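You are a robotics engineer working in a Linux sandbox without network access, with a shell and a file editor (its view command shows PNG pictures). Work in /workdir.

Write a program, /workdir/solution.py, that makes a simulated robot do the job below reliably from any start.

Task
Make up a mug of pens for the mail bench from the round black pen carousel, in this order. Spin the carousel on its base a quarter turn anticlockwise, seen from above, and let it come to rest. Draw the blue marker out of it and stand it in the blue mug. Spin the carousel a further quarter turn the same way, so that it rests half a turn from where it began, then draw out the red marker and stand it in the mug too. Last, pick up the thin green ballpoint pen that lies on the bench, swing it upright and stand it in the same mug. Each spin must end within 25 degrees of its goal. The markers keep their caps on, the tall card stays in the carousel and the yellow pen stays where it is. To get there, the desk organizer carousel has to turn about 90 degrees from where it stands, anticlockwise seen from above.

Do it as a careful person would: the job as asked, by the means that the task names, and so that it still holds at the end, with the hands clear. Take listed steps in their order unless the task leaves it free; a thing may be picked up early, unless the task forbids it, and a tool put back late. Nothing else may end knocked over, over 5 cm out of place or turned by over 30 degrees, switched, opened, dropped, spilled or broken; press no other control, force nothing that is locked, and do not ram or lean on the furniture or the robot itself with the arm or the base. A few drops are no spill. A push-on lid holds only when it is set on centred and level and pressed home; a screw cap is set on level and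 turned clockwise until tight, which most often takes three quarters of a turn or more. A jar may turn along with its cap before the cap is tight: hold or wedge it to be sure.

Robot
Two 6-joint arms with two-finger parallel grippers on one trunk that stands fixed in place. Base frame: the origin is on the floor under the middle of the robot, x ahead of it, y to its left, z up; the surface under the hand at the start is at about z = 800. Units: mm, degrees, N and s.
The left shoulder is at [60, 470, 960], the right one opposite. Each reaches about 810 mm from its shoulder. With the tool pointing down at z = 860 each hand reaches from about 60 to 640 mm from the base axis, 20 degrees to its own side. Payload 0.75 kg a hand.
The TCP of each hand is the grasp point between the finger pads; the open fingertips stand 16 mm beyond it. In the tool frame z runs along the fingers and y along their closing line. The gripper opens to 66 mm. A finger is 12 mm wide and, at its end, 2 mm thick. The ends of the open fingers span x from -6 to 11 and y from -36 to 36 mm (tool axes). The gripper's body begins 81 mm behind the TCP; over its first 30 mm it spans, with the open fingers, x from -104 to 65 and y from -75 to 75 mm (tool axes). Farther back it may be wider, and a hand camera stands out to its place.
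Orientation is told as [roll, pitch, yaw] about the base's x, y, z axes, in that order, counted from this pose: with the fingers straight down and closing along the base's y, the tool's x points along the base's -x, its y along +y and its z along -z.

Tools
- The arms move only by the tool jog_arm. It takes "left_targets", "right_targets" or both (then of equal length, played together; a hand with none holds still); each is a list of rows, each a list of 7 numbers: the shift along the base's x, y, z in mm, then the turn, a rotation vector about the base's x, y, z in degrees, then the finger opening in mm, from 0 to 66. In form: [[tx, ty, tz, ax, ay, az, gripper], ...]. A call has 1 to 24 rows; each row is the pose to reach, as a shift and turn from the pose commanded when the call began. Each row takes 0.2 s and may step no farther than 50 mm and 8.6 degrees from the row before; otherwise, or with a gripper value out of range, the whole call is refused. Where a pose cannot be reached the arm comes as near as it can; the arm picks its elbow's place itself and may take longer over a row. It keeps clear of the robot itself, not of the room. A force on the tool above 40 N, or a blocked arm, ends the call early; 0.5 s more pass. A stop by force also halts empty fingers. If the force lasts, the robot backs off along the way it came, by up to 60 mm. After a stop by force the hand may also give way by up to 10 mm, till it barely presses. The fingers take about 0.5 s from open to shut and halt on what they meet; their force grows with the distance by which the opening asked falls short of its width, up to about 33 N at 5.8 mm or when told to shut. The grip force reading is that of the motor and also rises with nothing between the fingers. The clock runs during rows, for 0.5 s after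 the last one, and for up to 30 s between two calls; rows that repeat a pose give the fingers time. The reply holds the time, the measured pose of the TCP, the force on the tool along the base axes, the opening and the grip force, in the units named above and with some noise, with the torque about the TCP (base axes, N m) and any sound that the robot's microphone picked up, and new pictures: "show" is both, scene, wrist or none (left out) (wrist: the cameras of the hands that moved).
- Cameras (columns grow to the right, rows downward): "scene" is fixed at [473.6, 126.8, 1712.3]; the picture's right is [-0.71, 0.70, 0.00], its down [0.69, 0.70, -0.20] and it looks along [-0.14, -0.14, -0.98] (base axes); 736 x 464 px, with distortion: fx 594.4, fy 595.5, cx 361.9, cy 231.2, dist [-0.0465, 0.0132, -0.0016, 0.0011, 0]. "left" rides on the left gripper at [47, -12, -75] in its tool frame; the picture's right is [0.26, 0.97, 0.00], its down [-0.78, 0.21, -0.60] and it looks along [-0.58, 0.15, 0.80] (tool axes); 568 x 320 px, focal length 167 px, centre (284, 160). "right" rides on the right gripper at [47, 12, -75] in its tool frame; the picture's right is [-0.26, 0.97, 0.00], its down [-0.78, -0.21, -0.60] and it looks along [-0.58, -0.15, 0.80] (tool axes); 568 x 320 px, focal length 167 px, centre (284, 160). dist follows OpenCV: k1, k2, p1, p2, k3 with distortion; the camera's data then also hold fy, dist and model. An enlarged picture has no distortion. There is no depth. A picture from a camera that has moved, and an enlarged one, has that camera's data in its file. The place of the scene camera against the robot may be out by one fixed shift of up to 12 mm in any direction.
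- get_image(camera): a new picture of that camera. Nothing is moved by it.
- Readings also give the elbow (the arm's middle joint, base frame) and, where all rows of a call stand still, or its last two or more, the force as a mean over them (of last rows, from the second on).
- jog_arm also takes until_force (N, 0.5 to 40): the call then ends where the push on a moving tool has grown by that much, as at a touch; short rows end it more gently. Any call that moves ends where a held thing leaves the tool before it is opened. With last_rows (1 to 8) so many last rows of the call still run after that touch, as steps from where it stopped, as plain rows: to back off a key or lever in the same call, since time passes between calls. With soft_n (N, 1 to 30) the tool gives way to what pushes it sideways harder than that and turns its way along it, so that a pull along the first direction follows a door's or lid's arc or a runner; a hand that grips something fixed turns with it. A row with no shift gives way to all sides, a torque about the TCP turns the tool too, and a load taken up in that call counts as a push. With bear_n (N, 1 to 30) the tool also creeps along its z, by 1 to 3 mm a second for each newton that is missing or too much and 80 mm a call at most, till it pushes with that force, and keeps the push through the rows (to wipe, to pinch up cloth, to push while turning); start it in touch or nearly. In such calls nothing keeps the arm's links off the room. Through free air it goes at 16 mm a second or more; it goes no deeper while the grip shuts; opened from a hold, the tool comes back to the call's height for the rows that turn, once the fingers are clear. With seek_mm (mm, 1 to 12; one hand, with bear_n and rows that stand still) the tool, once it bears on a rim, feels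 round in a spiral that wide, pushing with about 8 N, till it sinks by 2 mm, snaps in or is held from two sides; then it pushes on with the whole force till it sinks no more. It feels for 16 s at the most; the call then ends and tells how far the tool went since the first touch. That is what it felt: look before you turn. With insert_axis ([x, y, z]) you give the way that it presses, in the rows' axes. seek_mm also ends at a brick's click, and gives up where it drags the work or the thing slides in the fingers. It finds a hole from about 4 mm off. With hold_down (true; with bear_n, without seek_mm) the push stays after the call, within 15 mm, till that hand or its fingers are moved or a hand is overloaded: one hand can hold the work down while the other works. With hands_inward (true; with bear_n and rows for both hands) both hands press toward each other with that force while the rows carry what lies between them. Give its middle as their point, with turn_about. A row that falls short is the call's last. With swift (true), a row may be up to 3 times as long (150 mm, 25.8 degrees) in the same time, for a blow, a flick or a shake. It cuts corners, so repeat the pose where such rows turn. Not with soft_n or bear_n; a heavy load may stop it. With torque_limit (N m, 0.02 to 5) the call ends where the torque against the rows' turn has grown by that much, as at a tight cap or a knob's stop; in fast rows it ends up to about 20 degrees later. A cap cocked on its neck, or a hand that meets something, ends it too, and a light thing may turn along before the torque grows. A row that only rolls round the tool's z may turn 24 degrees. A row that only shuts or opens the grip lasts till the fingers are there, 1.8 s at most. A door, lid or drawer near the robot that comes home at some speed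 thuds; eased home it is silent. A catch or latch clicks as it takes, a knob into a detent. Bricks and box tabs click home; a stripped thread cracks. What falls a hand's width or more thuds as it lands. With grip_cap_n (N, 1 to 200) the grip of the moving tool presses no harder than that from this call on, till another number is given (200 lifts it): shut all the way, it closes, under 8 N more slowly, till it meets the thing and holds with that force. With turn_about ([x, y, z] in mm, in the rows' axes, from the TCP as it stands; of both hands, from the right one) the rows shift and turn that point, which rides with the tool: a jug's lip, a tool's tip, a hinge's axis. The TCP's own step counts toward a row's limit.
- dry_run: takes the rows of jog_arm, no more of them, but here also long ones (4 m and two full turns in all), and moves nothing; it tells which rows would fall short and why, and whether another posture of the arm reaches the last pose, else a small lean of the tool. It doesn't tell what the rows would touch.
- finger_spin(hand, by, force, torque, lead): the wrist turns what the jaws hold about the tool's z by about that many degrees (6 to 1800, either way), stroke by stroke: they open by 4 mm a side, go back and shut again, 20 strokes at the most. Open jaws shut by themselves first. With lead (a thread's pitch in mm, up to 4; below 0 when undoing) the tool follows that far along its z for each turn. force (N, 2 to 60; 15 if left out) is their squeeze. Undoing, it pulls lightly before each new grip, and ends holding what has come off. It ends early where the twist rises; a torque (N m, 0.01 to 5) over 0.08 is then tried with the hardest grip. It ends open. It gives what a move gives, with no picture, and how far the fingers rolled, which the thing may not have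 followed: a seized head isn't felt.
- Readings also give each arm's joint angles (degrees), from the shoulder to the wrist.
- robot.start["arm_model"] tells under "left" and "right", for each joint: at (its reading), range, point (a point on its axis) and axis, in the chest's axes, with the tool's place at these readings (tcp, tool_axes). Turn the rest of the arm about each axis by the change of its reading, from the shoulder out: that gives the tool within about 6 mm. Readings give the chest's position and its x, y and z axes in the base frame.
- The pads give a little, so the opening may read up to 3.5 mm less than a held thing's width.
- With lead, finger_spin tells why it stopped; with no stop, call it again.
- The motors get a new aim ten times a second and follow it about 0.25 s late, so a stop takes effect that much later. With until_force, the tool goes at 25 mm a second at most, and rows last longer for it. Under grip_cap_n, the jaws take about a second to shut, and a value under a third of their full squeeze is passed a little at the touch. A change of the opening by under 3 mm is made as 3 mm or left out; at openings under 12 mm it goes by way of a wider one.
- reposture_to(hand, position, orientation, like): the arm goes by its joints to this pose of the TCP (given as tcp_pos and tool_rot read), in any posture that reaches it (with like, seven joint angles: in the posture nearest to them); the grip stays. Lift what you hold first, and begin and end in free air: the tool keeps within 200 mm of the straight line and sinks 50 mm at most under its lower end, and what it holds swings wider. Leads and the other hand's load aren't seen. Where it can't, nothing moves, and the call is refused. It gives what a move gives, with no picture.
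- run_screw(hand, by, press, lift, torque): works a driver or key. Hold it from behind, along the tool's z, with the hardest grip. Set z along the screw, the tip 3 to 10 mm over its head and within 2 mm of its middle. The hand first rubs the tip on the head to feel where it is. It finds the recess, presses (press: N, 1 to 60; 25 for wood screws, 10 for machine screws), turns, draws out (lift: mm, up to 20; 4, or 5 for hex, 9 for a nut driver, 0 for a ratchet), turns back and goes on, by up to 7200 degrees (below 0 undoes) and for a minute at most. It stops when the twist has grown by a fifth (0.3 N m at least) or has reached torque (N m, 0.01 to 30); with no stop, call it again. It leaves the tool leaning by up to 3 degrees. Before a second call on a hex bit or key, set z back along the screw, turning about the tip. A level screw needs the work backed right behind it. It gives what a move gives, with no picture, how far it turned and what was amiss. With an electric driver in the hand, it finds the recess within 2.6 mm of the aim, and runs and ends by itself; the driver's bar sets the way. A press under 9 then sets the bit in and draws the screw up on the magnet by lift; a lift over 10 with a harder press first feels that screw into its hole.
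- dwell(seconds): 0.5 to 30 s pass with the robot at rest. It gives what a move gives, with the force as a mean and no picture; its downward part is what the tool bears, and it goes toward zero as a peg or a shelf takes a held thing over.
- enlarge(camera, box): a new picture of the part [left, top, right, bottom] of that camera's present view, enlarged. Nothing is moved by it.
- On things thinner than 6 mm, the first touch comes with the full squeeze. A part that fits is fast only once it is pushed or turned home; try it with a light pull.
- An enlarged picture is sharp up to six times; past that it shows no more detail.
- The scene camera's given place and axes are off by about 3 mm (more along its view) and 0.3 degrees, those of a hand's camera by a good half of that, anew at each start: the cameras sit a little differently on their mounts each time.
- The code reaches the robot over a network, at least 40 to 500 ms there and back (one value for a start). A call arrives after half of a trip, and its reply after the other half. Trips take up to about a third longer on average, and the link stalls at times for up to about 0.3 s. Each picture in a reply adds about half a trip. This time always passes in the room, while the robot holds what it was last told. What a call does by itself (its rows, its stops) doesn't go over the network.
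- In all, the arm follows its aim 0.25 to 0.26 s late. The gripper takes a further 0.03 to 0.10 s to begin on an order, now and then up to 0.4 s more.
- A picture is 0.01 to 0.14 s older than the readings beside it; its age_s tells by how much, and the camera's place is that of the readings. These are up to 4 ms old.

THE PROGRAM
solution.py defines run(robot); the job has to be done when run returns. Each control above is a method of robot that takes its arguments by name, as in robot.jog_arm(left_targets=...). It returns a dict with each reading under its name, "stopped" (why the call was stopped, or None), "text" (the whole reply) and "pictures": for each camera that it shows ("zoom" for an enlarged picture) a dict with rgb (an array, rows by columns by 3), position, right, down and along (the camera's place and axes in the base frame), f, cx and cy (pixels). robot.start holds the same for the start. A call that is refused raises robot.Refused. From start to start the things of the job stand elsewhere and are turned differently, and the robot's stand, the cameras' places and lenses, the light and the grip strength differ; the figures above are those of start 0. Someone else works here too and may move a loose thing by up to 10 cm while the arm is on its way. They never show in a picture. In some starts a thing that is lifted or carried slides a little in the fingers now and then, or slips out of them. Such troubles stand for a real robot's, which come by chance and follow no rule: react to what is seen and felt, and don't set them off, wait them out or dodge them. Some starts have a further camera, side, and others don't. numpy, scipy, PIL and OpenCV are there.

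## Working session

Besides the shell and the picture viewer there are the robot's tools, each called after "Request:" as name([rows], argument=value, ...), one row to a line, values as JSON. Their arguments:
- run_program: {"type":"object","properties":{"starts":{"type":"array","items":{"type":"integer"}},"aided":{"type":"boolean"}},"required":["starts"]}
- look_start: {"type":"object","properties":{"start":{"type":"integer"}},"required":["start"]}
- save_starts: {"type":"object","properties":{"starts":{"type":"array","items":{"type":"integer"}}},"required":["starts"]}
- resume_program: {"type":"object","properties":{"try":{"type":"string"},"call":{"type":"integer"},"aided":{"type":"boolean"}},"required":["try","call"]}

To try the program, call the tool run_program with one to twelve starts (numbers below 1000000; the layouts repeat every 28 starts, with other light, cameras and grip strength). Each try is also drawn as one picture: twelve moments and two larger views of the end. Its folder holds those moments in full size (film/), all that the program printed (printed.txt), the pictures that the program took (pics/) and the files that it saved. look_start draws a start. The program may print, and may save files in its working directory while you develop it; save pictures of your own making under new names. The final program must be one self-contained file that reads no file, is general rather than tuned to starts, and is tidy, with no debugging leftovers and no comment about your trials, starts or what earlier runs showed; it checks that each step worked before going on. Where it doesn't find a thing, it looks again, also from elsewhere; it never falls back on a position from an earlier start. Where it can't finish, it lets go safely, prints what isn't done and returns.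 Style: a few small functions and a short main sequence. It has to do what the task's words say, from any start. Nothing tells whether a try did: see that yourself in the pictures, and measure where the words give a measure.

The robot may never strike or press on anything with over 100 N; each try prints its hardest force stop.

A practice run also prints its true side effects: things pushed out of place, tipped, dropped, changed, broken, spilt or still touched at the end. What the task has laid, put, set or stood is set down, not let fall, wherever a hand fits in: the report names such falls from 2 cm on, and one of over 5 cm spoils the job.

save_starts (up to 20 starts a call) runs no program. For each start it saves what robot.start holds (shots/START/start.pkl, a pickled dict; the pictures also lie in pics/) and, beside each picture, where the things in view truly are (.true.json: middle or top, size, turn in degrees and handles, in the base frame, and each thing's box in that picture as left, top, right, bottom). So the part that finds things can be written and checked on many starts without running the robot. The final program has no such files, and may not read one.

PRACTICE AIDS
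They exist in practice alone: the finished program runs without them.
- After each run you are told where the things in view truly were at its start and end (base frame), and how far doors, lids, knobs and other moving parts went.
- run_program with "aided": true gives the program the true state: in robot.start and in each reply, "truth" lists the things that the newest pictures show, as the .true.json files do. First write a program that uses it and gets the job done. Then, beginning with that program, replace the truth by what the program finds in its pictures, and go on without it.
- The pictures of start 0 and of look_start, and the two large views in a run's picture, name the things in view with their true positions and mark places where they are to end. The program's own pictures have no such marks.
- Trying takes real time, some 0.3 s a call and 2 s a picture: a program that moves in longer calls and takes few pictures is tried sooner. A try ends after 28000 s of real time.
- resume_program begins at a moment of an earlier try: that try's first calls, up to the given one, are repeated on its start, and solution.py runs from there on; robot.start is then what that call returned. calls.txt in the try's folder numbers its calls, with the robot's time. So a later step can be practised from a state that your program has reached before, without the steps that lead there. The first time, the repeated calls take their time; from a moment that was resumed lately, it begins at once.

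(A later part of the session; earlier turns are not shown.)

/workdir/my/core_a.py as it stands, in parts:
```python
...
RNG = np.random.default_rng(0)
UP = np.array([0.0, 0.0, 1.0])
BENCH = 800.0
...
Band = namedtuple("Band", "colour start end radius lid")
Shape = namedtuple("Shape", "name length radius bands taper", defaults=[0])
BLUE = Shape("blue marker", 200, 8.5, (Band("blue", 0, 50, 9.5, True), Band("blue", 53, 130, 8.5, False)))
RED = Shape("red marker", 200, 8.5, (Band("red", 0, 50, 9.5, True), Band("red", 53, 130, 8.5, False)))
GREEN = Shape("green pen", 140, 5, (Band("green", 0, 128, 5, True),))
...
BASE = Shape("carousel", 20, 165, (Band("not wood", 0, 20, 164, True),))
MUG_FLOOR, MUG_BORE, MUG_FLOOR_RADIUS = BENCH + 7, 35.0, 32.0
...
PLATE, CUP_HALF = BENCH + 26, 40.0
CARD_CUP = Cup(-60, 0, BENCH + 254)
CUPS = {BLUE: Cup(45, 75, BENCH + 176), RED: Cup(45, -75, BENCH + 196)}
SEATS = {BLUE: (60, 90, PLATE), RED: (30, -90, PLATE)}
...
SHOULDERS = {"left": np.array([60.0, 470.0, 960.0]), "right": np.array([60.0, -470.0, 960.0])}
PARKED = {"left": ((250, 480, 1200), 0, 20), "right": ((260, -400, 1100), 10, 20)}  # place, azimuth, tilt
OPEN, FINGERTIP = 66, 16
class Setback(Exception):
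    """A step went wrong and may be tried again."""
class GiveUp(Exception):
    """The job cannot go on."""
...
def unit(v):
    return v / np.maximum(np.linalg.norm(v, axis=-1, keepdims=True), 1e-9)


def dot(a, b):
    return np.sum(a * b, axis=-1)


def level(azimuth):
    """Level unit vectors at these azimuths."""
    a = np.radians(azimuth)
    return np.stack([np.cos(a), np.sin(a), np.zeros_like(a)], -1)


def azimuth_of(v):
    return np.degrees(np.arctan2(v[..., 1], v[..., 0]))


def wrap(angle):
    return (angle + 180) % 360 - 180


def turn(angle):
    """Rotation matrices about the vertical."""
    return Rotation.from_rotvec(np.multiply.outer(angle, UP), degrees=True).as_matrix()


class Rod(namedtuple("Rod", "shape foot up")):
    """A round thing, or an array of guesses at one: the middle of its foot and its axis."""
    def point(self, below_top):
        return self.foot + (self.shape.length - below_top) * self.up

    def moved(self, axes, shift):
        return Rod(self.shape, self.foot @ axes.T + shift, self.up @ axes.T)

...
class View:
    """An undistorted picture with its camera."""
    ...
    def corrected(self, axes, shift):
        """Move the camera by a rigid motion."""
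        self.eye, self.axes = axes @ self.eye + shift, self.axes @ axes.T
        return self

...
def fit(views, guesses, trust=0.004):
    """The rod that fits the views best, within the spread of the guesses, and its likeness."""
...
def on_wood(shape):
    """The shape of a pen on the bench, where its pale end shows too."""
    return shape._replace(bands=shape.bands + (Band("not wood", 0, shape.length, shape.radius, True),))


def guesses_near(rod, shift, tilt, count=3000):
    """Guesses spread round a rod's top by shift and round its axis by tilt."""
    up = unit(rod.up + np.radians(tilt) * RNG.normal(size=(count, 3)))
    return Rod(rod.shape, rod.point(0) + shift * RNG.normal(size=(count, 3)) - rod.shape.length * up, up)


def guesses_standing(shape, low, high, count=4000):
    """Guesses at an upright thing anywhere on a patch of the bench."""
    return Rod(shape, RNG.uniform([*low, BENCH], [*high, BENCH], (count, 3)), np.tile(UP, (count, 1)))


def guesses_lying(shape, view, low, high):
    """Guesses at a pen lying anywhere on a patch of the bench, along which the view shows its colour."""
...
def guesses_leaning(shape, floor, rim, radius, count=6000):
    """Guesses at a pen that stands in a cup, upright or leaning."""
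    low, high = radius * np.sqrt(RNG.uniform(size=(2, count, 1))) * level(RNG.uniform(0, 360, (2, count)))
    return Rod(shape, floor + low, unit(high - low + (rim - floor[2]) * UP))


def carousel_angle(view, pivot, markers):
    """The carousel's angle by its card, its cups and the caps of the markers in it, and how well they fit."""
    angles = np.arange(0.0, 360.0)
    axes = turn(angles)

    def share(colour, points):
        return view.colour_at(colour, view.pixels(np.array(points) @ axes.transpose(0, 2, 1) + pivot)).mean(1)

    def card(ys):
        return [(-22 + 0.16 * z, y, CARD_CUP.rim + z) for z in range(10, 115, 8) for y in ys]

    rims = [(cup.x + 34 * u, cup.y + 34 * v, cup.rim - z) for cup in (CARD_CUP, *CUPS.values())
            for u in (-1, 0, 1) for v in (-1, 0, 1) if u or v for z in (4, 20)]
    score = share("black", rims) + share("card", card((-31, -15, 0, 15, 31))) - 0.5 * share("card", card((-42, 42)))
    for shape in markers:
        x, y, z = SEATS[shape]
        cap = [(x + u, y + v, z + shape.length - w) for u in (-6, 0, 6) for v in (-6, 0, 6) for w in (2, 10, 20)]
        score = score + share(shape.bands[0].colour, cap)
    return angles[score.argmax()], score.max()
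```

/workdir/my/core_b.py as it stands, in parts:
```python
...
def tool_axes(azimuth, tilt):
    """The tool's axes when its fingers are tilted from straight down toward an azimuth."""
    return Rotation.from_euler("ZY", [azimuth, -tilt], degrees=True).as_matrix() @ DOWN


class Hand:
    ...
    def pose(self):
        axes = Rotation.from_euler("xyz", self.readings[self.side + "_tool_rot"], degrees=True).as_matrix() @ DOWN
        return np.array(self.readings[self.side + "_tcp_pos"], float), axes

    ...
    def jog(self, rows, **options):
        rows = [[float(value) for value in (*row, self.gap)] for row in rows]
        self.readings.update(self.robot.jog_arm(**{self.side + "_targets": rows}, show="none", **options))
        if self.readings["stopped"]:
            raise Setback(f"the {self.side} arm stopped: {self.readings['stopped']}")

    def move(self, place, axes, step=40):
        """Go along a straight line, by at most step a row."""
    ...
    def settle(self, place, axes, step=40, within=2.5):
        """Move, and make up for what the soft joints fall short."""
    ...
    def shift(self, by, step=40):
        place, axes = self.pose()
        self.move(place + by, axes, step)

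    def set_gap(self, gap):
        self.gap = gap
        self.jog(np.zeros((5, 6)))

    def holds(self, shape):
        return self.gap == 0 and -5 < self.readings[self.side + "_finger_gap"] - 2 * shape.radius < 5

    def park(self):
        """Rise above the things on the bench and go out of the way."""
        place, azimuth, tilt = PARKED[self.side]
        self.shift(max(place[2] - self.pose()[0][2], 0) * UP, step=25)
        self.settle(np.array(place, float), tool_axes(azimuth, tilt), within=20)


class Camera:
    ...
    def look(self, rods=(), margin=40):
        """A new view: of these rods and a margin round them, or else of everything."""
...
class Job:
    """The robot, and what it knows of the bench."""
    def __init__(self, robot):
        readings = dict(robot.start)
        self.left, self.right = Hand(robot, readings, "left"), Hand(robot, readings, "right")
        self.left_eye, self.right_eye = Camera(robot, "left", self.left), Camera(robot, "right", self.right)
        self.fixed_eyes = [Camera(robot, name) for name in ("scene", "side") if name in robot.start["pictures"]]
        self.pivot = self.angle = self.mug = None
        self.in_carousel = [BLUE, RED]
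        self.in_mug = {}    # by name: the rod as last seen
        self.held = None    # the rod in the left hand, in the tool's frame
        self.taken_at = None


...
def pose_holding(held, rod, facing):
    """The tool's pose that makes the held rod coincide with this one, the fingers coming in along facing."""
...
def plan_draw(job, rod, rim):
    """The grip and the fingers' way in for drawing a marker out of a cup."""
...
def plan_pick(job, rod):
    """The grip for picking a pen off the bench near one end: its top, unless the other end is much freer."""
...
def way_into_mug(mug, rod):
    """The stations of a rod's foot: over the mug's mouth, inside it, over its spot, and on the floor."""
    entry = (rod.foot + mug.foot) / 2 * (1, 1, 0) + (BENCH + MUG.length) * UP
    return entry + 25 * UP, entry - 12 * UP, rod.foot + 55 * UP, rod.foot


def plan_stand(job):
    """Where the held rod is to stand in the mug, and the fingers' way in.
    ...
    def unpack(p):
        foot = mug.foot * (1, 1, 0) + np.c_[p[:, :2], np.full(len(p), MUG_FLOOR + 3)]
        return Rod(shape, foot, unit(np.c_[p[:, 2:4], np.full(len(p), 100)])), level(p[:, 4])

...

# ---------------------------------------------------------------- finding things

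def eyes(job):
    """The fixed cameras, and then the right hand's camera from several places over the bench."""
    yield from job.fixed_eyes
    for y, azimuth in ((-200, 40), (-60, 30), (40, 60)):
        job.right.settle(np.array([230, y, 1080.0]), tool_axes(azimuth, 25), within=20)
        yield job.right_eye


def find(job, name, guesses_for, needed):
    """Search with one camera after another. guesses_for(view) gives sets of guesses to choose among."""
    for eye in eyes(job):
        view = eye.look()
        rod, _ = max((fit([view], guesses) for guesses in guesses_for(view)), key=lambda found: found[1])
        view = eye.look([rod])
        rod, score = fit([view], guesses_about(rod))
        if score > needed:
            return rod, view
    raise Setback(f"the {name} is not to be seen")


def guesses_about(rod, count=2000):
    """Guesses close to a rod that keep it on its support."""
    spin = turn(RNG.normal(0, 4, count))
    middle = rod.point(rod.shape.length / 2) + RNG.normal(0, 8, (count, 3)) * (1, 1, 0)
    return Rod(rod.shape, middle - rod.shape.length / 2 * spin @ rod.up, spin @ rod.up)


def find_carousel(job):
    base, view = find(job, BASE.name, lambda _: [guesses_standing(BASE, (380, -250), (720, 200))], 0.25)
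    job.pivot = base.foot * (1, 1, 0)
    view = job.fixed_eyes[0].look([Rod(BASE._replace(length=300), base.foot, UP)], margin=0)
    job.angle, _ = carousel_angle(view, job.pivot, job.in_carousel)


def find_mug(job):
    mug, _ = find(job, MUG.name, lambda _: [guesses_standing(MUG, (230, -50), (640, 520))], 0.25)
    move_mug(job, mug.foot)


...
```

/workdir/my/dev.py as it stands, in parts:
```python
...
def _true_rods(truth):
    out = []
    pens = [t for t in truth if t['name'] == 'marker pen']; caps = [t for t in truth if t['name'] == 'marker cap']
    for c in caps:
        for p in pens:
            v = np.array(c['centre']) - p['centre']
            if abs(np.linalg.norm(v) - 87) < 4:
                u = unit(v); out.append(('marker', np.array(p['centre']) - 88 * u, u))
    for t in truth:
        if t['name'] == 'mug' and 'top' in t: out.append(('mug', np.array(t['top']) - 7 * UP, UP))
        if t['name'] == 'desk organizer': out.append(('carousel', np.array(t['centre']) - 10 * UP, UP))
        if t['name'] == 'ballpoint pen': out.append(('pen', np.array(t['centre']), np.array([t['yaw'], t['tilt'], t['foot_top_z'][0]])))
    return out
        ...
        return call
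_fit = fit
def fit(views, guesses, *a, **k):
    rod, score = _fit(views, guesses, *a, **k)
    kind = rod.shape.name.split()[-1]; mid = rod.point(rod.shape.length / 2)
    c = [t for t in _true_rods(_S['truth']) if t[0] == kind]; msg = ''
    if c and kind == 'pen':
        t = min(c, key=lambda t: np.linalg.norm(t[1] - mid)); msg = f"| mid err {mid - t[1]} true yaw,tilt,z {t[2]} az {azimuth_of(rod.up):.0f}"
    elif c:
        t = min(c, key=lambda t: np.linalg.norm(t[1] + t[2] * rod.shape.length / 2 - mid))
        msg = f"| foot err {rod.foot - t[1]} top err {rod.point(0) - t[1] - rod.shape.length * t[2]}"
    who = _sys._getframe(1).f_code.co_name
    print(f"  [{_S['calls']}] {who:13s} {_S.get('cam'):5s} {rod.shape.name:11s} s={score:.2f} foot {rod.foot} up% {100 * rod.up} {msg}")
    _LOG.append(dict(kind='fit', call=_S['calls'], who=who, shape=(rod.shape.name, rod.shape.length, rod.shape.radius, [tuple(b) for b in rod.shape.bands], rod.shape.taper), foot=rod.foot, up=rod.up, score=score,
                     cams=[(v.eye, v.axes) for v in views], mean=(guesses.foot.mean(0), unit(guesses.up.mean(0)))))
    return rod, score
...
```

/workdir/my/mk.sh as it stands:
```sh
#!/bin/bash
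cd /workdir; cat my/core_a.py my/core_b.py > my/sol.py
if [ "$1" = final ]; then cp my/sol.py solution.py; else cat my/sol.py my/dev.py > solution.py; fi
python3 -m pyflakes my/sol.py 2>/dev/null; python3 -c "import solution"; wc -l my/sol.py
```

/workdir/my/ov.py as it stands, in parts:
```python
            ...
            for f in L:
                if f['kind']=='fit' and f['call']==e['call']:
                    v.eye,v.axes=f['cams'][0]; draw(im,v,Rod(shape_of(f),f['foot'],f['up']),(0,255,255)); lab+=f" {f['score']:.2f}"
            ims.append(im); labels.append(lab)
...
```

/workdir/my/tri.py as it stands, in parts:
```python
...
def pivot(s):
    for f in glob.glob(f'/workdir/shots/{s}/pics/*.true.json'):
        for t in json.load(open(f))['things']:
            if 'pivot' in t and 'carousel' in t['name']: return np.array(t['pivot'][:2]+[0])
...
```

```bash
cd /workdir && python3 - <<'E'
import re
s=open('my/core_a.py').read()
s=s.replace('GREEN = Shape("green pen", 140, 5, (Band("green", 0, 128, 5, True),))','GREEN = Shape("green pen", 140, 5, (Band("green", 0, 125, 4.4, True),))')
s=s.replace('Band("not wood", 0, 20, 164, True)','Band("not wood", 0, 3, 164, True)')
s=s.replace('MUG_WALL = Shape("mug", 95, 39, (Band("blue", 1, 94, 39, False),), 0.03)','MUG_WALL = Shape("mug", 95, 39, (Band("blue", 1, 92, 39, False),), 0.02)')
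s=s.replace('''    return shape._replace(bands=shape.bands + (Band("not wood", 0, shape.length, shape.radius, True),))
''','''    return shape._replace(bands=shape.bands + (Band("not wood", 0, shape.length - 6, shape.bands[-1].radius, True),))


def upper_part(shape, start, end):
    """The part of a shape between two distances from its top."""
    bands = [band._replace(start=max(band.start, start), end=min(band.end, end)) for band in shape.bands]
    return shape._replace(bands=tuple(band for band in bands if band.start < band.end))
''')
s=s.replace('''def guesses_standing(''','''def guesses_about(rod, shift, sight=np.zeros(3), count=3000):
    """Guesses that slide and turn a rod on the bench, and move it along a line of sight."""
    up = turn(RNG.normal(0, 4, count)) @ rod.up
    middle = rod.point(rod.shape.length / 2) + RNG.normal(0, shift, (count, 3)) * (1, 1, 0)
    return Rod(rod.shape, middle + RNG.normal(size=(count, 1)) * sight - rod.shape.length / 2 * up, up)


def guesses_standing(''')
s=s.replace('''def carousel_angle(view, pivot, markers):
    """The carousel's angle by its card, its cups and the caps of the markers in it, and how well they fit."""
    angles = np.arange(0.0, 360.0)
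''','''def carousel_angle(view, pivot, markers, angles):
    """The angle, out of these, that best fits the carousel's card, its cups and the caps of the markers in it."""
''')
open('my/core_a.py','w').write(s)

s=open('my/core_b.py').read()
a=s.index('# ---------------------------------------------------------------- finding things')
s=s[:a]+'''# ---------------------------------------------------------------- finding things

def eyes(job):
    """The fixed cameras, unless the left hand is at work under them, then the right hand's from several places."""
    if not job.held:
        yield from job.fixed_eyes
    for y, azimuth in ((-60, 60), (-200, 40), (40, 45), (-60, 20)):
        job.right.settle(np.array([230, y, 1080.0]), tool_axes(azimuth, 25), within=20)
        yield job.right_eye


def find(job, name, guesses_in, needed):
    """Search the bench with one camera after another. Returns the thing, and the camera and view that show it."""
    for eye in eyes(job):
        view = eye.look()
        rough, _ = fit([view], guesses_in(view))
        view = eye.look([rough])
        # A hand's camera is poorly aimed, so the distance that the bench gives for a thing is open to doubt.
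        rod, score = fit([view], guesses_about(rough, 8, (eye is job.right_eye) * 0.1 * (rough.foot - view.eye)))
        if score > needed:
            return rod._replace(foot=np.r_[rod.foot[:2], rough.foot[2]]), eye, view
    raise Setback(f"the {name} is not to be seen")


def see_angle(job, angles):
    view = job.carousel_eye.look([Rod(BASE._replace(length=330), job.pivot + BENCH * UP, UP)], margin=0)
    return carousel_angle(view, job.pivot, job.in_carousel, angles)[0]


def find_carousel(job):
    base, job.carousel_eye, _ = find(job, BASE.name, lambda _: guesses_standing(BASE, (380, -250), (720, 200)), 0.3)
    job.pivot = base.foot * (1, 1, 0)
    job.angle = see_angle(job, np.arange(-90.0, 270.0))


def find_mug(job):
    """Find the mug; what stands in it goes along."""
    mug, _, _ = find(job, MUG.name, lambda _: guesses_standing(MUG, (230, -50), (640, 520)), 0.25)
    job.in_mug = {name: rod.moved(np.eye(3), mug.foot - job.mug.foot) for name, rod in job.in_mug.items()}
    job.mug = mug


def find_on_bench(job, shape):
    """Find a lying pen, and tell its ends apart."""
    rod, eye, view = find(job, shape.name, lambda view: guesses_lying(shape, view, (200, -200), (620, 480)), 0.33)
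    if eye is job.right_eye:
        return rod
    other_way = Rod(rod.shape, rod.point(shape.bands[-1].end - shape.length), -rod.up)
    return max((fit([view], guesses_about(way, 3)) for way in (rod, other_way)), key=lambda found: found[1])[0]


def view_of_mug(job, post, rods=()):
    """A view of the mug and these rods from one of the right hand's two posts, aligned by how the mug appears."""
    mug = job.mug
    place, tilt = [((job.pivot[0] - 280, mug.foot[1] - 260, 1030), 40),
                   ((130, min(mug.foot[1] - 130, 180), 970), 55)][post]
    place = np.array(place, float)
    if np.linalg.norm(job.right.pose()[0] - place) > 20:
        job.right.settle(place, tool_axes(azimuth_of(mug.foot - place) + 10, tilt), within=20)
    view = job.right_eye.look([mug, *rods], margin=30)
    seen, score = fit([view], guesses_near(mug._replace(shape=MUG_WALL), 20, 3))
    if score < 0.45 or np.linalg.norm(seen.point(0) - mug.point(0)) > 65:
        raise Setback("the mug is not where it was")
    rays = [unit(rod.point(0) - view.eye) for rod in (mug, seen)]
    axes = Rotation.align_vectors([rays[0], UP], [rays[1], seen.up], [100, 1])[0].as_matrix()
    return view.corrected(axes, mug.point(0) - axes @ seen.point(0))


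def views_of_mug(job, rods):
    """Views from both posts, which together give depth. The hand ends at the one that is farther from the mug's side."""
    return [view_of_mug(job, post, rods) for post in (1, 0)]


def look_into_mug(job, shapes):
    """Note which of these pens stand in the mug, and how."""
    views = views_of_mug(job, [Rod(MUG._replace(length=190, radius=50), job.mug.foot, UP)])
    floor, rim = job.mug.foot * (1, 1, 0) + MUG_FLOOR * UP, BENCH + MUG.length
    job.in_mug = {}
    for shape in shapes:
        rod, score = fit(views, guesses_leaning(upper_part(shape, 0, shape.length - 95), floor, rim, MUG_BORE - shape.radius))
        at_rim = rod.foot + rod.up * (rim - rod.foot[2]) / rod.up[2]
        if score > 0.25 and np.linalg.norm((at_rim - floor)[:2]) < MUG.radius:
            job.in_mug[shape.name] = rod._replace(shape=shape)


# ---------------------------------------------------------------- the steps

def push_pose(job, angle, clear=0):
    """The pose in which the right hand's shut fingers touch the back of the card's cup at this carousel angle."""
    azimuth = 10 + 0.3 * angle
    wedge = 2 + 27 * np.tan(np.radians(np.clip(azimuth - angle + 31, 0, 50)))
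    tip = job.pivot + turn(angle) @ (CARD_CUP.x - 6, CUP_HALF + wedge + clear, CARD_CUP.rim - 32)
    for tilt in range(45, 81, 2):
        axes = tool_axes(azimuth, tilt)
        if np.linalg.norm(tip - (200 + FINGERTIP) * axes[:, 2] - SHOULDERS["right"]) < 565:
            break
    return tip - FINGERTIP * axes[:, 2], axes


def push_round(job, start, goal):
    """Push the carousel slowly round to the goal, see near the end how much is left, and draw the hand out."""
    def sweep(first, last):
        for angle in np.linspace(first, last, int(abs(last - first) / 15) + 2)[1:]:
            job.right.move(*push_pose(job, angle), step=5)

    job.right.set_gap(0)
    place, axes = push_pose(job, start, clear=25)
    job.right.settle(place - 90 * unit(axes[:, 2] * (1, 1, 0)), axes, within=8)
    try:
        job.right.settle(place, axes, step=15, within=8)
        job.right.move(*push_pose(job, start), step=5)
        nearly = max(goal - 20, start)
        sweep(start, nearly)
        sweep(nearly, nearly + goal - see_angle(job, nearly + np.arange(-20.0, 21.0)))
    finally:
        job.right.shift(-90 * unit(job.right.pose()[1][:, 2] * (1, 1, 0)) + 20 * UP, step=15)
        job.right.park()
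        job.right.set_gap(OPEN)


def spin(job, goal):
    """Turn the carousel anticlockwise to the goal angle."""
    for _ in range(5):
        try:
            if job.angle > goal + 22:
                break
            if job.angle > goal - 14:
                return
            push_round(job, job.angle, goal)
        except Setback as setback:
            print(f"Spinning: {setback}.")
        find_carousel(job)
    raise GiveUp("the carousel does not rest at its angle")


def aim(job, guesses, needed):
    """A rod as the left hand's camera sees it, which leaves out the errors of the arm."""
    rod = Rod(guesses.shape, guesses.foot.mean(0), unit(guesses.up.mean(0)))
    seen, score = fit([job.left_eye.look([rod])], guesses)
    if score < needed:
        raise Setback(f"the {rod.shape.name} is not where it was")
    return seen


def grasp(job, held):
    job.left.set_gap(0)
    if not job.left.holds(held.shape):
        job.left.set_gap(40)
        job.left.shift(-60 * job.left.pose()[1][:, 2], step=15)
        raise Setback(f"the fingers missed the {held.shape.name}")
    job.held, job.taken_at = held, job.left.pose()


def draw_marker(job, rod, rim):
    """Pinch a marker's cap and lift the marker straight out of its cup."""
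    held, facing = plan_draw(job, rod, rim)
    place, axes = pose_holding(held, rod, facing)
    back = -70 * axes[:, 2]
    job.left.set_gap(46)
    job.left.settle(place + back + 90 * UP, axes, within=10)
    for offset, doubt in ((back, 15), (back / 3 + 4 * UP, 5)):
        place, axes = pose_holding(held, rod, facing)
        job.left.settle(place + offset, axes, step=20)
        rod = aim(job, guesses_near(rod, doubt, 2), 0.18)
    job.left.settle(*pose_holding(held, rod, facing), step=8)
    grasp(job, held)
    place, axes = job.left.pose()
    job.left.settle(place + (rim + 35 - PLATE) * UP, axes, step=15, within=8)


def pick_pen(job, rod):
    """Pinch a pen that lies on the bench near one end, and lift it."""
    rod, held = plan_pick(job, rod)
    place, axes = pose_holding(held, rod, -UP)
    back = -70 * axes[:, 2]
    job.left.set_gap(36)
    job.left.move((place + back) * (1, 1, 0) + 1090 * UP, axes)
    for offset, doubt in ((back, 15), (back / 3, 4)):
        place, axes = pose_holding(held, rod, -UP)
        job.left.settle(place + offset, axes, step=15)
        rod = aim(job, guesses_about(rod, doubt), 0.35)
    place, axes = pose_holding(held, rod, -UP)
    job.left.settle(place + back / 6, axes, step=8)
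    job.left.jog(np.zeros((12, 6)), bear_n=3)
    grasp(job, held._replace(shape=held.shape._replace(bands=held.shape.bands[:-1])))
    job.left.shift(back, step=10)
    job.left.shift((1090 - job.left.pose()[0][2]) * UP, step=25)


def sight_held_rod(job, shift, tilt):
    """Measure the held rod against the mug. Returns its foot; job.held then includes the errors of the arm."""
    place, axes = job.left.pose()
    expected = job.held.moved(axes, place)
    clear_of_fingers = upper_part(expected.shape, expected.shape.length + dot(job.held.foot, job.held.up) + 12, 999)
    views = views_of_mug(job, [expected])
    seen, score = fit(views, guesses_near(expected._replace(shape=clear_of_fingers), shift, tilt, 6000))
    if score < 0.35 or not job.left.holds(seen.shape):
        raise Setback(f"the {seen.shape.name} is not to be seen over the mug")
    job.held = seen._replace(shape=expected.shape).moved(axes.T, -place @ axes)
    return seen.foot


def stand_in_mug(job):
    """Carry the held rod over the mug, line its foot up by sight, lower it to the floor and let go."""
    goal, facing = plan_stand(job)
    over, *stations = way_into_mug(job.mug, goal)

    def bring_foot_to(foot, **options):
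        job.left.settle(*pose_holding(job.held, goal._replace(foot=foot), facing), **options)

    bring_foot_to(over + 110 * UP, step=25, within=10)
    view_of_mug(job, 0)
    bring_foot_to(over + 30 * UP, step=15)
    sight_held_rod(job, 14, 5)
    for _ in range(3):
        bring_foot_to(over, step=10)
        if np.linalg.norm(sight_held_rod(job, 5, 2) - over) < 7:
            break
    else:
        raise Setback(f"the {goal.shape.name} does not line up with the mug")
    for foot in stations:
        bring_foot_to(foot, step=8, within=3)
    let_go(job)


def let_go(job):
    hand = job.left
    hand.set_gap(2 * job.held.shape.radius + 14)
    job.held = None
    hand.shift(-60 * hand.pose()[1][:, 2], step=12)


def withdraw(job):
    """Lift the left hand, with what it holds, above the things on the bench. Park the hands that are empty."""
    if job.held and not job.left.holds(job.held.shape):
        job.held = None
    place, axes = job.left.pose()
    lowest = job.held.moved(axes, place).foot[2] if job.held else place[2] - 60
    job.left.shift(max(1040 - lowest, 0) * UP, step=20)
    if not job.held:
        job.left.park()
    job.right.park()


def take(job, shape):
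    """Find a pen where it is now, in its cup or on the bench, and take it."""
    if shape in job.in_carousel:
        draw_marker(job, Rod(shape, job.pivot + turn(job.angle) @ SEATS[shape], UP), CUPS[shape].rim)
        return job.in_carousel.remove(shape)
    pick_pen(job, find_on_bench(job, shape))


def transfer(job, shape):
    """Get a pen into the mug, starting over after each setback."""
    for _ in range(3):
        try:
            find_mug(job)
            if not job.held:
                take(job, shape)
            shapes = [rod.shape for rod in job.in_mug.values()] + [job.held.shape]
            stand_in_mug(job)
            job.left.shift(120 * UP)
            job.left.park()
            look_into_mug(job, shapes)
        except Setback as setback:
            print(f"Moving the {shape.name}: {setback}.")
        withdraw(job)
        if shape.name in job.in_mug:
            return
    raise GiveUp(f"the {shape.name} is not in the mug")


def run(robot):
    job = Job(robot)
    withdraw(job)
    find_carousel(job)
    start = job.angle
    spin(job, start + 90)
    transfer(job, BLUE)
    find_carousel(job)
    spin(job, start + 180)
    transfer(job, RED)
    transfer(job, GREEN)
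'''
s=s.replace('''        """Rise above the things on the bench and go out of the way."""
        place, azimuth, tilt = PARKED[self.side]
        self.shift(max(place[2] - self.pose()[0][2], 0) * UP, step=25)
''','''        place, azimuth, tilt = PARKED[self.side]
''')
s=s.replace("self.pivot = self.angle = self.mug = None","self.pivot = self.angle = self.carousel_eye = self.mug = None")
s=s.replace("np.full(len(p), MUG_FLOOR + 3)","np.full(len(p), MUG_FLOOR + 5)")
open('my/core_b.py','w').write(s)
s=open('my/core_a.py').read()
s=s.replace('"left": ((250, 480, 1200), 0, 20)','"left": ((260, 480, 1130), 0, 20)')
open('my/core_a.py','w').write(s)
s=open('my/dev.py').read()
s=s.replace("if abs(np.linalg.norm(v) - 87) < 4:","if abs(np.linalg.norm(v) - 87) < 2 and abs(wrap(c['yaw'] - p['yaw'])) < 6:")
s=s.replace("cams=[(v.eye, v.axes) for v in views]","cams=[(v.eye, v.axes) for v in views], pics=[v.call for v in views]")
s=s.replace("_fit = fit\n","_fit = fit\n_vi = View.__init__\ndef _vinit(s, p): _vi(s, p); s.call = _S['calls']\nView.__init__ = _vinit\n")
s=s.replace('''msg = f"| mid err {mid - t[1]} true yaw,tilt,z {t[2]} az {azimuth_of(rod.up):.0f}"''','''d = level(t[2][0]) * np.cos(np.radians(t[2][1])); zz = np.sin(np.radians(t[2][1])) * UP
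        u = max([d + zz, d - zz, -d + zz, -d - zz], key=lambda u: u @ rod.up)
        msg = f"| mid err {mid - t[1]} foot err {rod.foot - t[1] + 70 * u} true yaw,tilt,z {t[2]} az {azimuth_of(rod.up):.0f}"''')
open('my/dev.py','w').write(s)
s=open('my/ov.py').read()
s=s.replace("if f['kind']=='fit' and f['call']==e['call']:\n                    v.eye,v.axes=f['cams'][0];","if f['kind']=='fit' and e['call'] in f.get('pics',[f['call']]):\n                    v.eye,v.axes=f['cams'][f.get('pics',[f['call']]).index(e['call'])];")
open('my/ov.py','w').write(s)
E
my/mk.sh
```

```text
789 my/sol.py
```

Request:
run_program(starts=[0,2], aided=true)

```text
start 0: the program ran to its end; ended at 353 s after 199 calls; force stops 0; side effects: none; picture: runs/009_start0/film.png
truly, at the start (base frame, mm): desk organizer carousel middle [558.0, -31.0, 900.0], turned to 0.0 degrees (shut 0.0, open 360.0); marker pen middle [590.0, 60.0, 914.0], turned -180.0 degrees; mug top [393.0, 208.0, 807.0], turned -16.0 degrees; marker pen middle [560.0, -120.0, 914.0], turned -180.0 degrees; ballpoint pen middle [315.0, 113.0, 805.0], turned 91.0 degrees; rate chart middle [499.0, -30.0, 999.0], turned 90.0 degrees; ballpoint pen middle [297.0, -105.0, 805.0], turned -180.0 degrees; marker cap middle [560.0, -120.0, 1001.0], turned -180.0 degrees; mug middle [410.0, 203.0, 847.0], turned -16.0 degrees; desk organizer middle [530.0, -30.0, 810.0], turned 90.0 degrees; marker cap middle [590.0, 60.0, 1001.0], turned -180.0 degrees; parcel middle [600.0, -290.0, 830.0], turned -94.0 degrees; envelope middle [370.0, -500.0, 801.0], turned 90.0 degrees; clipped report middle [590.0, 310.0, 801.0], turned -180.0 degrees
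truly, at the end (base frame, mm): desk organizer carousel middle [502.0, -28.0, 900.0], turned to 178.7 degrees (shut 0.0, open 360.0); marker pen middle [412.0, 215.0, 886.0], turned -45.0 degrees; mug top [393.0, 208.0, 807.0], turned -16.0 degrees; marker pen middle [414.0, 198.0, 889.0], turned 35.0 degrees; ballpoint pen middle [399.0, 228.0, 872.0], turned -167.0 degrees; envelope middle [370.0, -500.0, 801.0], turned 90.0 degrees; marker cap middle [456.0, 224.0, 960.0], turned -45.0 degrees; envelope middle [370.0, 600.0, 801.0], turned 90.0 degrees; marker cap middle [453.0, 206.0, 967.0], turned 35.0 degrees; ballpoint pen middle [297.0, -105.0, 805.0], turned -180.0 degrees; mug middle [410.0, 203.0, 847.0], turned -16.0 degrees; weighing dish middle [390.0, -700.0, 821.0], turned 90.0 degrees
truly, parts that move: desk organizer carousel turns from 0 (shut) to 360 (open) degrees: 0 at the start, 0 to 178.7 on the way, 178.7 at the end; postage meter ink cover turns from 0 (shut) to 100 (open) degrees: -0 at the start, -0 to -0 on the way, -0 at the end; postage meter start key slides from 0 (shut) to 3 (open) mm: -0 at the start, -0 to -0 on the way, -0 at the end
. ] top err [14.4  4.   5.9]
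  [196] view_of_mug   right mug         s=0.77 foot [399.9 210.  776.5] up% [ 2.9 10.4 99.4] | foot err [  6.9   2.  -23.5] top err [  9.7  11.9 -24.1]
  [196] look_into_mug right blue marker s=0.35 foot [362.2 204.3 807. ] up% [41.1 10.3 90.6] | foot err [-5.  -1.6 -3.8] top err [-24.4  -1.7   6.4]
  [196] look_into_mug right red marker  s=0.68 foot [382.9 197.3 807. ] up% [37.5  5.2 92.6] | foot err [ 8.1  7.3 -3.6] top err [-6.1 -0.6  3.4]
  [196] look_into_mug right green pen   s=0.79 foot [372.7 231.4 807. ] up% [36.7  1.5 93. ] | mid err [-0.6  4.4  0.1] foot err [-5.3  8.3  1.6] true yaw,tilt,z [-167.   72.  807.] az 2
  [199] t=353.1 <transfer 
        marker [367.3 205.9 810.8] [50.8 10.4 85.5] 
        marker [374.8 190.  810.6] [44.5  9.1 89.1] 
        mug [393. 208. 800.] [  0.   0. 100.] 
        pen [399. 228. 872.] [-167.   72.  807.]

start 2: the program ran to its end; ended at 338 s after 229 calls; force stops 0; side effects: none; picture: runs/009_start2/film.png
truly, at the start (base frame, mm): desk organizer carousel middle [608.0, -31.0, 900.0], turned to 0.0 degrees (shut 0.0, open 360.0); marker pen middle [640.0, 60.0, 914.0], turned 180.0 degrees; mug top [458.0, 300.0, 807.0], turned -74.0 degrees; ballpoint pen middle [379.0, 166.0, 805.0], turned -177.0 degrees; ballpoint pen middle [347.0, -105.0, 805.0], turned -180.0 degrees; mug middle [463.0, 283.0, 847.0], turned -74.0 degrees; rate chart middle [549.0, -30.0, 999.0], turned 90.0 degrees; marker cap middle [610.0, -120.0, 1001.0], turned 180.0 degrees; marker cap middle [640.0, 60.0, 1001.0], turned 180.0 degrees; desk organizer middle [580.0, -30.0, 810.0], turned 90.0 degrees; clipped report middle [640.0, 310.0, 801.0], turned -180.0 degrees; mail bench middle drawer middle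 [491.0, 0.0, 675.0], slid to 0.0 (shut 0.0, open 357.0); parcel middle [650.0, -290.0, 830.0], turned -94.0 degrees
truly, at the end (base frame, mm): desk organizer carousel middle [552.0, -28.0, 900.0], turned to 176.1 degrees (shut 0.0, open 360.0); marker pen middle [476.0, 303.0, 886.0], turned -29.0 degrees; mug top [456.0, 305.0, 807.0], turned -72.0 degrees; marker pen middle [470.0, 287.0, 889.0], turned 22.0 degrees; ballpoint pen middle [449.0, 331.0, 877.0], turned -92.0 degrees; envelope middle [420.0, -500.0, 801.0], turned 90.0 degrees; marker cap middle [510.0, 275.0, 966.0], turned 22.0 degrees; marker cap middle [519.0, 291.0, 961.0], turned -29.0 degrees; envelope middle [420.0, 600.0, 801.0], turned 90.0 degrees; mug middle [461.0, 288.0, 847.0], turned -72.0 degrees; ballpoint pen middle [347.0, -105.0, 805.0], turned -180.0 degrees
truly, parts that move: desk organizer carousel turns from 0 (shut) to 360 (open) degrees: 0 at the start, 0 to 176.1 on the way, 176.1 at the end; mail bench middle drawer slides from 0 (shut) to 357 (open) mm: 0 at the start, 0 to 0 on the way, 0 at the end; mail bench left drawer slides from 0 (shut) to 357 (open) mm: 0 at the start, 0 to 0 on the way, 0 at the end; postage meter ink cover turns from 0 (shut) to 100 (open) degrees: -0 at the start, -0 to -0 on the way, -0 at the end; postage meter start key slides from 0 (shut) to 3 (open) mm: -0 at the start, -0 to -0 on the way, -0 at the end; postage meter zero key slides from 0 (shut) to 3 (open) mm: -0 at the start, -0 to -0 on the way, -0 at the end; postage meter clear key slides from 0 (shut) to 3 (open) mm: -0 at the start, -0 to -0 on the way, -0 at the end
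[ 21.5 -26.   -6.8]
  [225] view_of_mug   right mug         s=0.77 foot [466.4 303.3 773.1] up% [11.7  7.9 99. ] | foot err [ 10.4  -1.7 -26.9] top err [ 21.6   5.8 -27.8]
  [225] look_into_mug right blue marker s=0.23 foot [452.8 315.1 807. ] up% [ 45.  -11.8  88.5] | foot err [20.2 -0.  -3.4] top err [11.6  3.9  1.8]
  [225] look_into_mug right red marker  s=0.71 foot [447.8 300.3 807. ] up% [ 39.4 -18.8  90. ] | foot err [18.   1.3 -4.6] top err [ 5.4 -8.9 -0.5]
  [225] look_into_mug right green pen   s=0.60 foot [469.3 337.  807. ] up% [ -9.5 -10.7  99. ] | mid err [13.6 -1.5 -0.7] foot err [20.3  6.   0. ] true yaw,tilt,z [-92.  90. 807.] az -132
  [229] t=337.5 <transfer 
        marker [429.8 299.1 811.6] [ 45.7 -13.7  87.9] 
        marker [432.6 315.1 810.4] [ 49.3 -13.7  85.9] 
        mug [456. 305. 800.] [  0.   0. 100.] 
        pen [449. 331. 877.] [-92.  90. 807.]
```

```bash
cd /workdir && cat my/mk.sh && cat my/core_a.py
```

```text
#!/bin/bash
cd /workdir; cat my/core_a.py my/core_b.py > my/sol.py
if [ "$1" = final ]; then cp my/sol.py solution.py; else cat my/sol.py my/dev.py > solution.py; fi
python3 -m pyflakes my/sol.py 2>/dev/null; python3 -c "import solution"; wc -l my/sol.py
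"""Make up a mug of pens from the pen carousel.

The right hand spins the carousel and lends its camera, the left hand carries the pens.
Things are found by fitting their outlines to the colours in the pictures.
Lengths are in mm and angles in degrees, in the robot's base frame.
"""
from collections import namedtuple

import cv2
import numpy as np
from scipy.spatial.transform import Rotation

RNG = np.random.default_rng(0)
UP = np.array([0.0, 0.0, 1.0])
BENCH = 800.0

# A shape is a stack of coloured bands, measured from its top. A band with a lid has a top face of its colour.
Band = namedtuple("Band", "colour start end radius lid")
Shape = namedtuple("Shape", "name length radius bands taper", defaults=[0])
BLUE = Shape("blue marker", 200, 8.5, (Band("blue", 0, 50, 9.5, True), Band("blue", 53, 130, 8.5, False)))
RED = Shape("red marker", 200, 8.5, (Band("red", 0, 50, 9.5, True), Band("red", 53, 130, 8.5, False)))
GREEN = Shape("green pen", 140, 5, (Band("green", 0, 125, 4.4, True),))
MUG = Shape("mug", 95, 39, (Band("blue", 1, 90, 39, False), Band("not wood", 0, 90, 39, True)), 0.03)
MUG_WALL = Shape("mug", 95, 39, (Band("blue", 1, 92, 39, False),), 0.02)
BASE = Shape("carousel", 20, 165, (Band("not wood", 0, 3, 164, True),))
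MUG_FLOOR, MUG_BORE, MUG_FLOOR_RADIUS = BENCH + 7, 35.0, 32.0

# The carousel in its own frame, whose x axis runs from the card's cup to the fin between the markers' cups.
Cup = namedtuple("Cup", "x y rim")
PLATE, CUP_HALF = BENCH + 26, 40.0
CARD_CUP = Cup(-60, 0, BENCH + 254)
CUPS = {BLUE: Cup(45, 75, BENCH + 176), RED: Cup(45, -75, BENCH + 196)}
SEATS = {BLUE: (60, 90, PLATE), RED: (30, -90, PLATE)}

DOWN = np.diag([-1.0, 1.0, -1.0])
SHOULDERS = {"left": np.array([60.0, 470.0, 960.0]), "right": np.array([60.0, -470.0, 960.0])}
PARKED = {"left": ((260, 480, 1130), 0, 20), "right": ((260, -400, 1100), 10, 20)}  # place, azimuth, tilt
OPEN, FINGERTIP = 66, 16


class Setback(Exception):
    """A step went wrong and may be tried again."""


class GiveUp(Exception):
    """The job cannot go on."""


# ---------------------------------------------------------------- geometry

def unit(v):
    return v / np.maximum(np.linalg.norm(v, axis=-1, keepdims=True), 1e-9)


def dot(a, b):
    return np.sum(a * b, axis=-1)


def level(azimuth):
    """Level unit vectors at these azimuths."""
    a = np.radians(azimuth)
    return np.stack([np.cos(a), np.sin(a), np.zeros_like(a)], -1)


def azimuth_of(v):
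    return np.degrees(np.arctan2(v[..., 1], v[..., 0]))


def wrap(angle):
    return (angle + 180) % 360 - 180


def turn(angle):
    """Rotation matrices about the vertical."""
    return Rotation.from_rotvec(np.multiply.outer(angle, UP), degrees=True).as_matrix()


class Rod(namedtuple("Rod", "shape foot up")):
    """A round thing, or an array of guesses at one: the middle of its foot and its axis."""

    def point(self, below_top):
        return self.foot + (self.shape.length - below_top) * self.up

    def moved(self, axes, shift):
        return Rod(self.shape, self.foot @ axes.T + shift, self.up @ axes.T)

    def end_for_end(self):
        """The same thing, with its top counted as its foot."""
        length = self.shape.length
        bands = tuple(band._replace(start=length - band.end, end=length - band.start) for band in self.shape.bands)
        return Rod(self.shape._replace(bands=bands), self.point(0), -self.up)


def evolve(score, guesses, rounds=30, keep=40):
    """The best parameters that differential evolution finds from these guesses, and their score."""
    scores = np.concatenate([score(part) for part in np.array_split(guesses, 1 + len(guesses) // 1000)])
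    for _ in range(rounds):
        best = np.argsort(-scores)[:keep]
        guesses, scores = guesses[best], scores[best]
        a, b, c = RNG.integers(len(best), size=(3, 6 * keep))
        children = guesses[a] + RNG.uniform(0.1, 1.0, (len(a), 1)) * (guesses[b] - guesses[c])
        guesses, scores = np.r_[guesses, children], np.r_[scores, score(children)]
    return guesses[scores.argmax()], scores.max()


# ---------------------------------------------------------------- seeing

def colour_maps(rgb):
    """For each colour of interest, how surely each pixel has it (0 to 1)."""
    def ramp(value, low, high):
        return np.clip((value - low) / (high - low), 0, 1)

    r, g, b = np.log(cv2.GaussianBlur(rgb.astype(np.float32), (0, 0), 0.7) + 6).transpose(2, 0, 1)
    not_wood = ramp(b - r, -0.55, -0.3)
    bright = ramp(g - float(np.percentile(g, 85)), -0.8, -0.4)
    blue = ramp(b - r, 0.0, 0.4) * ramp(b - g, 0.03, 0.18)
    return {"blue": blue,
            "red": ramp(r + b - 2 * g, 0.15, 0.55) * ramp(r - g, 0.3, 0.6),
            "green": ramp(g - r, -0.1, 0.2) * ramp(g - b, 0.05, 0.25),
            "not wood": not_wood,
            "black": not_wood * (1 - bright) * (1 - blue),
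            "card": np.maximum(not_wood * bright, blue)}


class View:
    """An undistorted picture with its camera."""

    def __init__(self, picture):
        self.eye = np.array(picture["position"], float)
        self.axes = np.array([picture["right"], picture["down"], picture["along"]], float)
        self.focal, self.centre = picture["f"], np.array([picture["cx"], picture["cy"]])
        self.size = np.array(picture["rgb"].shape[1::-1])
        self.maps = colour_maps(picture["rgb"])

    def corrected(self, axes, shift):
        """Move the camera by a rigid motion."""
        self.eye, self.axes = axes @ self.eye + shift, self.axes @ axes.T
        return self

    def pixels(self, points):
        seen = (points - self.eye) @ self.axes.T
        return self.centre + self.focal * seen[..., :2] / np.maximum(seen[..., 2:], 1.0)

    def colour_at(self, colour, pixels):
        grid = np.clip(pixels - 0.5, -9, 9999).astype(np.float32).reshape(len(pixels), -1, 2)
        return cv2.remap(self.maps[colour], grid, None, cv2.INTER_LINEAR, None, cv2.BORDER_REPLICATE).reshape(pixels.shape[:-1])


def outline(rods, band, eye):
    """For each rod, a closed line of points round what the eye sees of a band."""
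    to_eye = eye - rods.point(band.start)
    height = dot(to_eye, rods.up)[:, None]
    across = to_eye - height * rods.up + 1e-6
    edge = np.arccos(np.minimum(band.radius / np.linalg.norm(across, axis=1, keepdims=True), 1))
    arc, side = np.linspace(-1, 1, 11), np.linspace(0, 1, 12)[1:-1]
    upper = np.where(band.lid & (height > 0), -np.pi - (np.pi - edge) * arc, edge * arc)
    angle = np.hstack([upper, edge + 0 * side, -edge * arc, -edge + 0 * side])[..., None]
    below = band.start + (band.end - band.start) * np.r_[0 * arc, side, 1 + 0 * arc, 1 - side]
    front, up = unit(across)[:, None], rods.up[:, None]
    return (rods.foot[:, None] + (rods.shape.length - below)[:, None] * up
            + (band.radius - rods.shape.taper * below)[:, None] * (np.cos(angle) * front + np.sin(angle) * np.cross(up, front)))


def likeness(view, rods):
    """How well each rod's outline parts its colours from what lies around them (1 at best)."""
    total = length = 0
    for band in rods.shape.bands:
        line = view.pixels(outline(rods, band, view.eye))
        step = np.roll(line, -1, 1) - np.roll(line, 1, 1)
        shown = np.all((line > 2) & (line < view.size - 2), -1)
        weight = np.minimum(np.linalg.norm(step, axis=-1), view.size[1] / 4) * np.where(shown, 1, 0.2)
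        inward = unit(step[..., ::-1] * [-1, 1])
        wide = max(0.5 * view.focal * min(band.radius, 25) / np.median(np.linalg.norm(rods.foot - view.eye, axis=1)), 2)
        for offset in np.geomspace(1, wide, 3):
            contrast = (view.colour_at(band.colour, line + offset * inward)
                        - view.colour_at(band.colour, line - offset * inward))
            total, length = total + dot(contrast, weight * shown), length + weight.sum(1)
    return total / length


def fit(views, guesses, trust=0.004):
    """The rod that fits the views best, within the spread of the guesses, and its likeness."""
    start = np.c_[guesses.foot, 100 * guesses.up]
    mean, firmness = start.mean(0), np.linalg.pinv(np.cov(start.T), 1e-8)

    def seen(p):
        return np.mean([likeness(view, Rod(guesses.shape, p[:, :3], unit(p[:, 3:]))) for view in views], 0)

    best, _ = evolve(lambda p: seen(p) - trust * dot((p - mean) @ firmness, p - mean), start)
    return Rod(guesses.shape, best[:3], unit(best[3:])), seen(best[None])[0]


def on_wood(shape):
    """The shape of a pen on the bench, where its pale end shows too."""
    return shape._replace(bands=shape.bands + (Band("not wood", 0, shape.length - 6, shape.bands[-1].radius, True),))


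def upper_part(shape, start, end):
    """The part of a shape between two distances from its top."""
    bands = [band._replace(start=max(band.start, start), end=min(band.end, end)) for band in shape.bands]
    return shape._replace(bands=tuple(band for band in bands if band.start < band.end))


def guesses_near(rod, shift, tilt, count=3000):
    """Guesses spread round a rod's top by shift and round its axis by tilt."""
    up = unit(rod.up + np.radians(tilt) * RNG.normal(size=(count, 3)))
    return Rod(rod.shape, rod.point(0) + shift * RNG.normal(size=(count, 3)) - rod.shape.length * up, up)


def guesses_about(rod, shift, sight=np.zeros(3), count=3000):
    """Guesses that slide and turn a rod on the bench, and move it along a line of sight."""
    up = turn(RNG.normal(0, 4, count)) @ rod.up
    middle = rod.point(rod.shape.length / 2) + RNG.normal(0, shift, (count, 3)) * (1, 1, 0)
    return Rod(rod.shape, middle + RNG.normal(size=(count, 1)) * sight - rod.shape.length / 2 * up, up)


def guesses_standing(shape, low, high, count=4000):
    """Guesses at an upright thing anywhere on a patch of the bench."""
    return Rod(shape, RNG.uniform([*low, BENCH], [*high, BENCH], (count, 3)), np.tile(UP, (count, 1)))


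def guesses_lying(shape, view, low, high):
    """Guesses at a pen lying anywhere on a patch of the bench, along which the view shows its colour."""
    height = BENCH + shape.radius
    up = level(RNG.uniform(0, 360, (16, 30000)))
    foot = RNG.uniform([*low, height], [*high, height], up.shape) - shape.length / 2 * up
    rods = Rod(shape, foot, up)
    hits = sum(view.colour_at(shape.bands[0].colour, view.pixels(rods.point(s))) for s in (10, 40, 70, 95, 120))
    best = np.argsort(-hits.ravel())[:4000]
    return Rod(on_wood(shape), foot.reshape(-1, 3)[best], up.reshape(-1, 3)[best])


def guesses_leaning(shape, floor, rim, radius, count=6000):
    """Guesses at a pen that stands in a cup, upright or leaning."""
    low, high = radius * np.sqrt(RNG.uniform(size=(2, count, 1))) * level(RNG.uniform(0, 360, (2, count)))
    return Rod(shape, floor + low, unit(high - low + (rim - floor[2]) * UP))


def carousel_angle(view, pivot, markers, angles):
    """The angle, out of these, that best fits the carousel's card, its cups and the caps of the markers in it."""
    axes = turn(angles)

    def share(colour, points):
        return view.colour_at(colour, view.pixels(np.array(points) @ axes.transpose(0, 2, 1) + pivot)).mean(1)

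    def card(ys):
        return [(-22 + 0.16 * z, y, CARD_CUP.rim + z) for z in range(10, 115, 8) for y in ys]

    rims = [(cup.x + 34 * u, cup.y + 34 * v, cup.rim - z) for cup in (CARD_CUP, *CUPS.values())
            for u in (-1, 0, 1) for v in (-1, 0, 1) if u or v for z in (4, 20)]
    score = share("black", rims) + share("card", card((-31, -15, 0, 15, 31))) - 0.5 * share("card", card((-42, 42)))
    for shape in markers:
        x, y, z = SEATS[shape]
        cap = [(x + u, y + v, z + shape.length - w) for u in (-6, 0, 6) for v in (-6, 0, 6) for w in (2, 10, 20)]
        score = score + share(shape.bands[0].colour, cap)
    return angles[score.argmax()], score.max()
```

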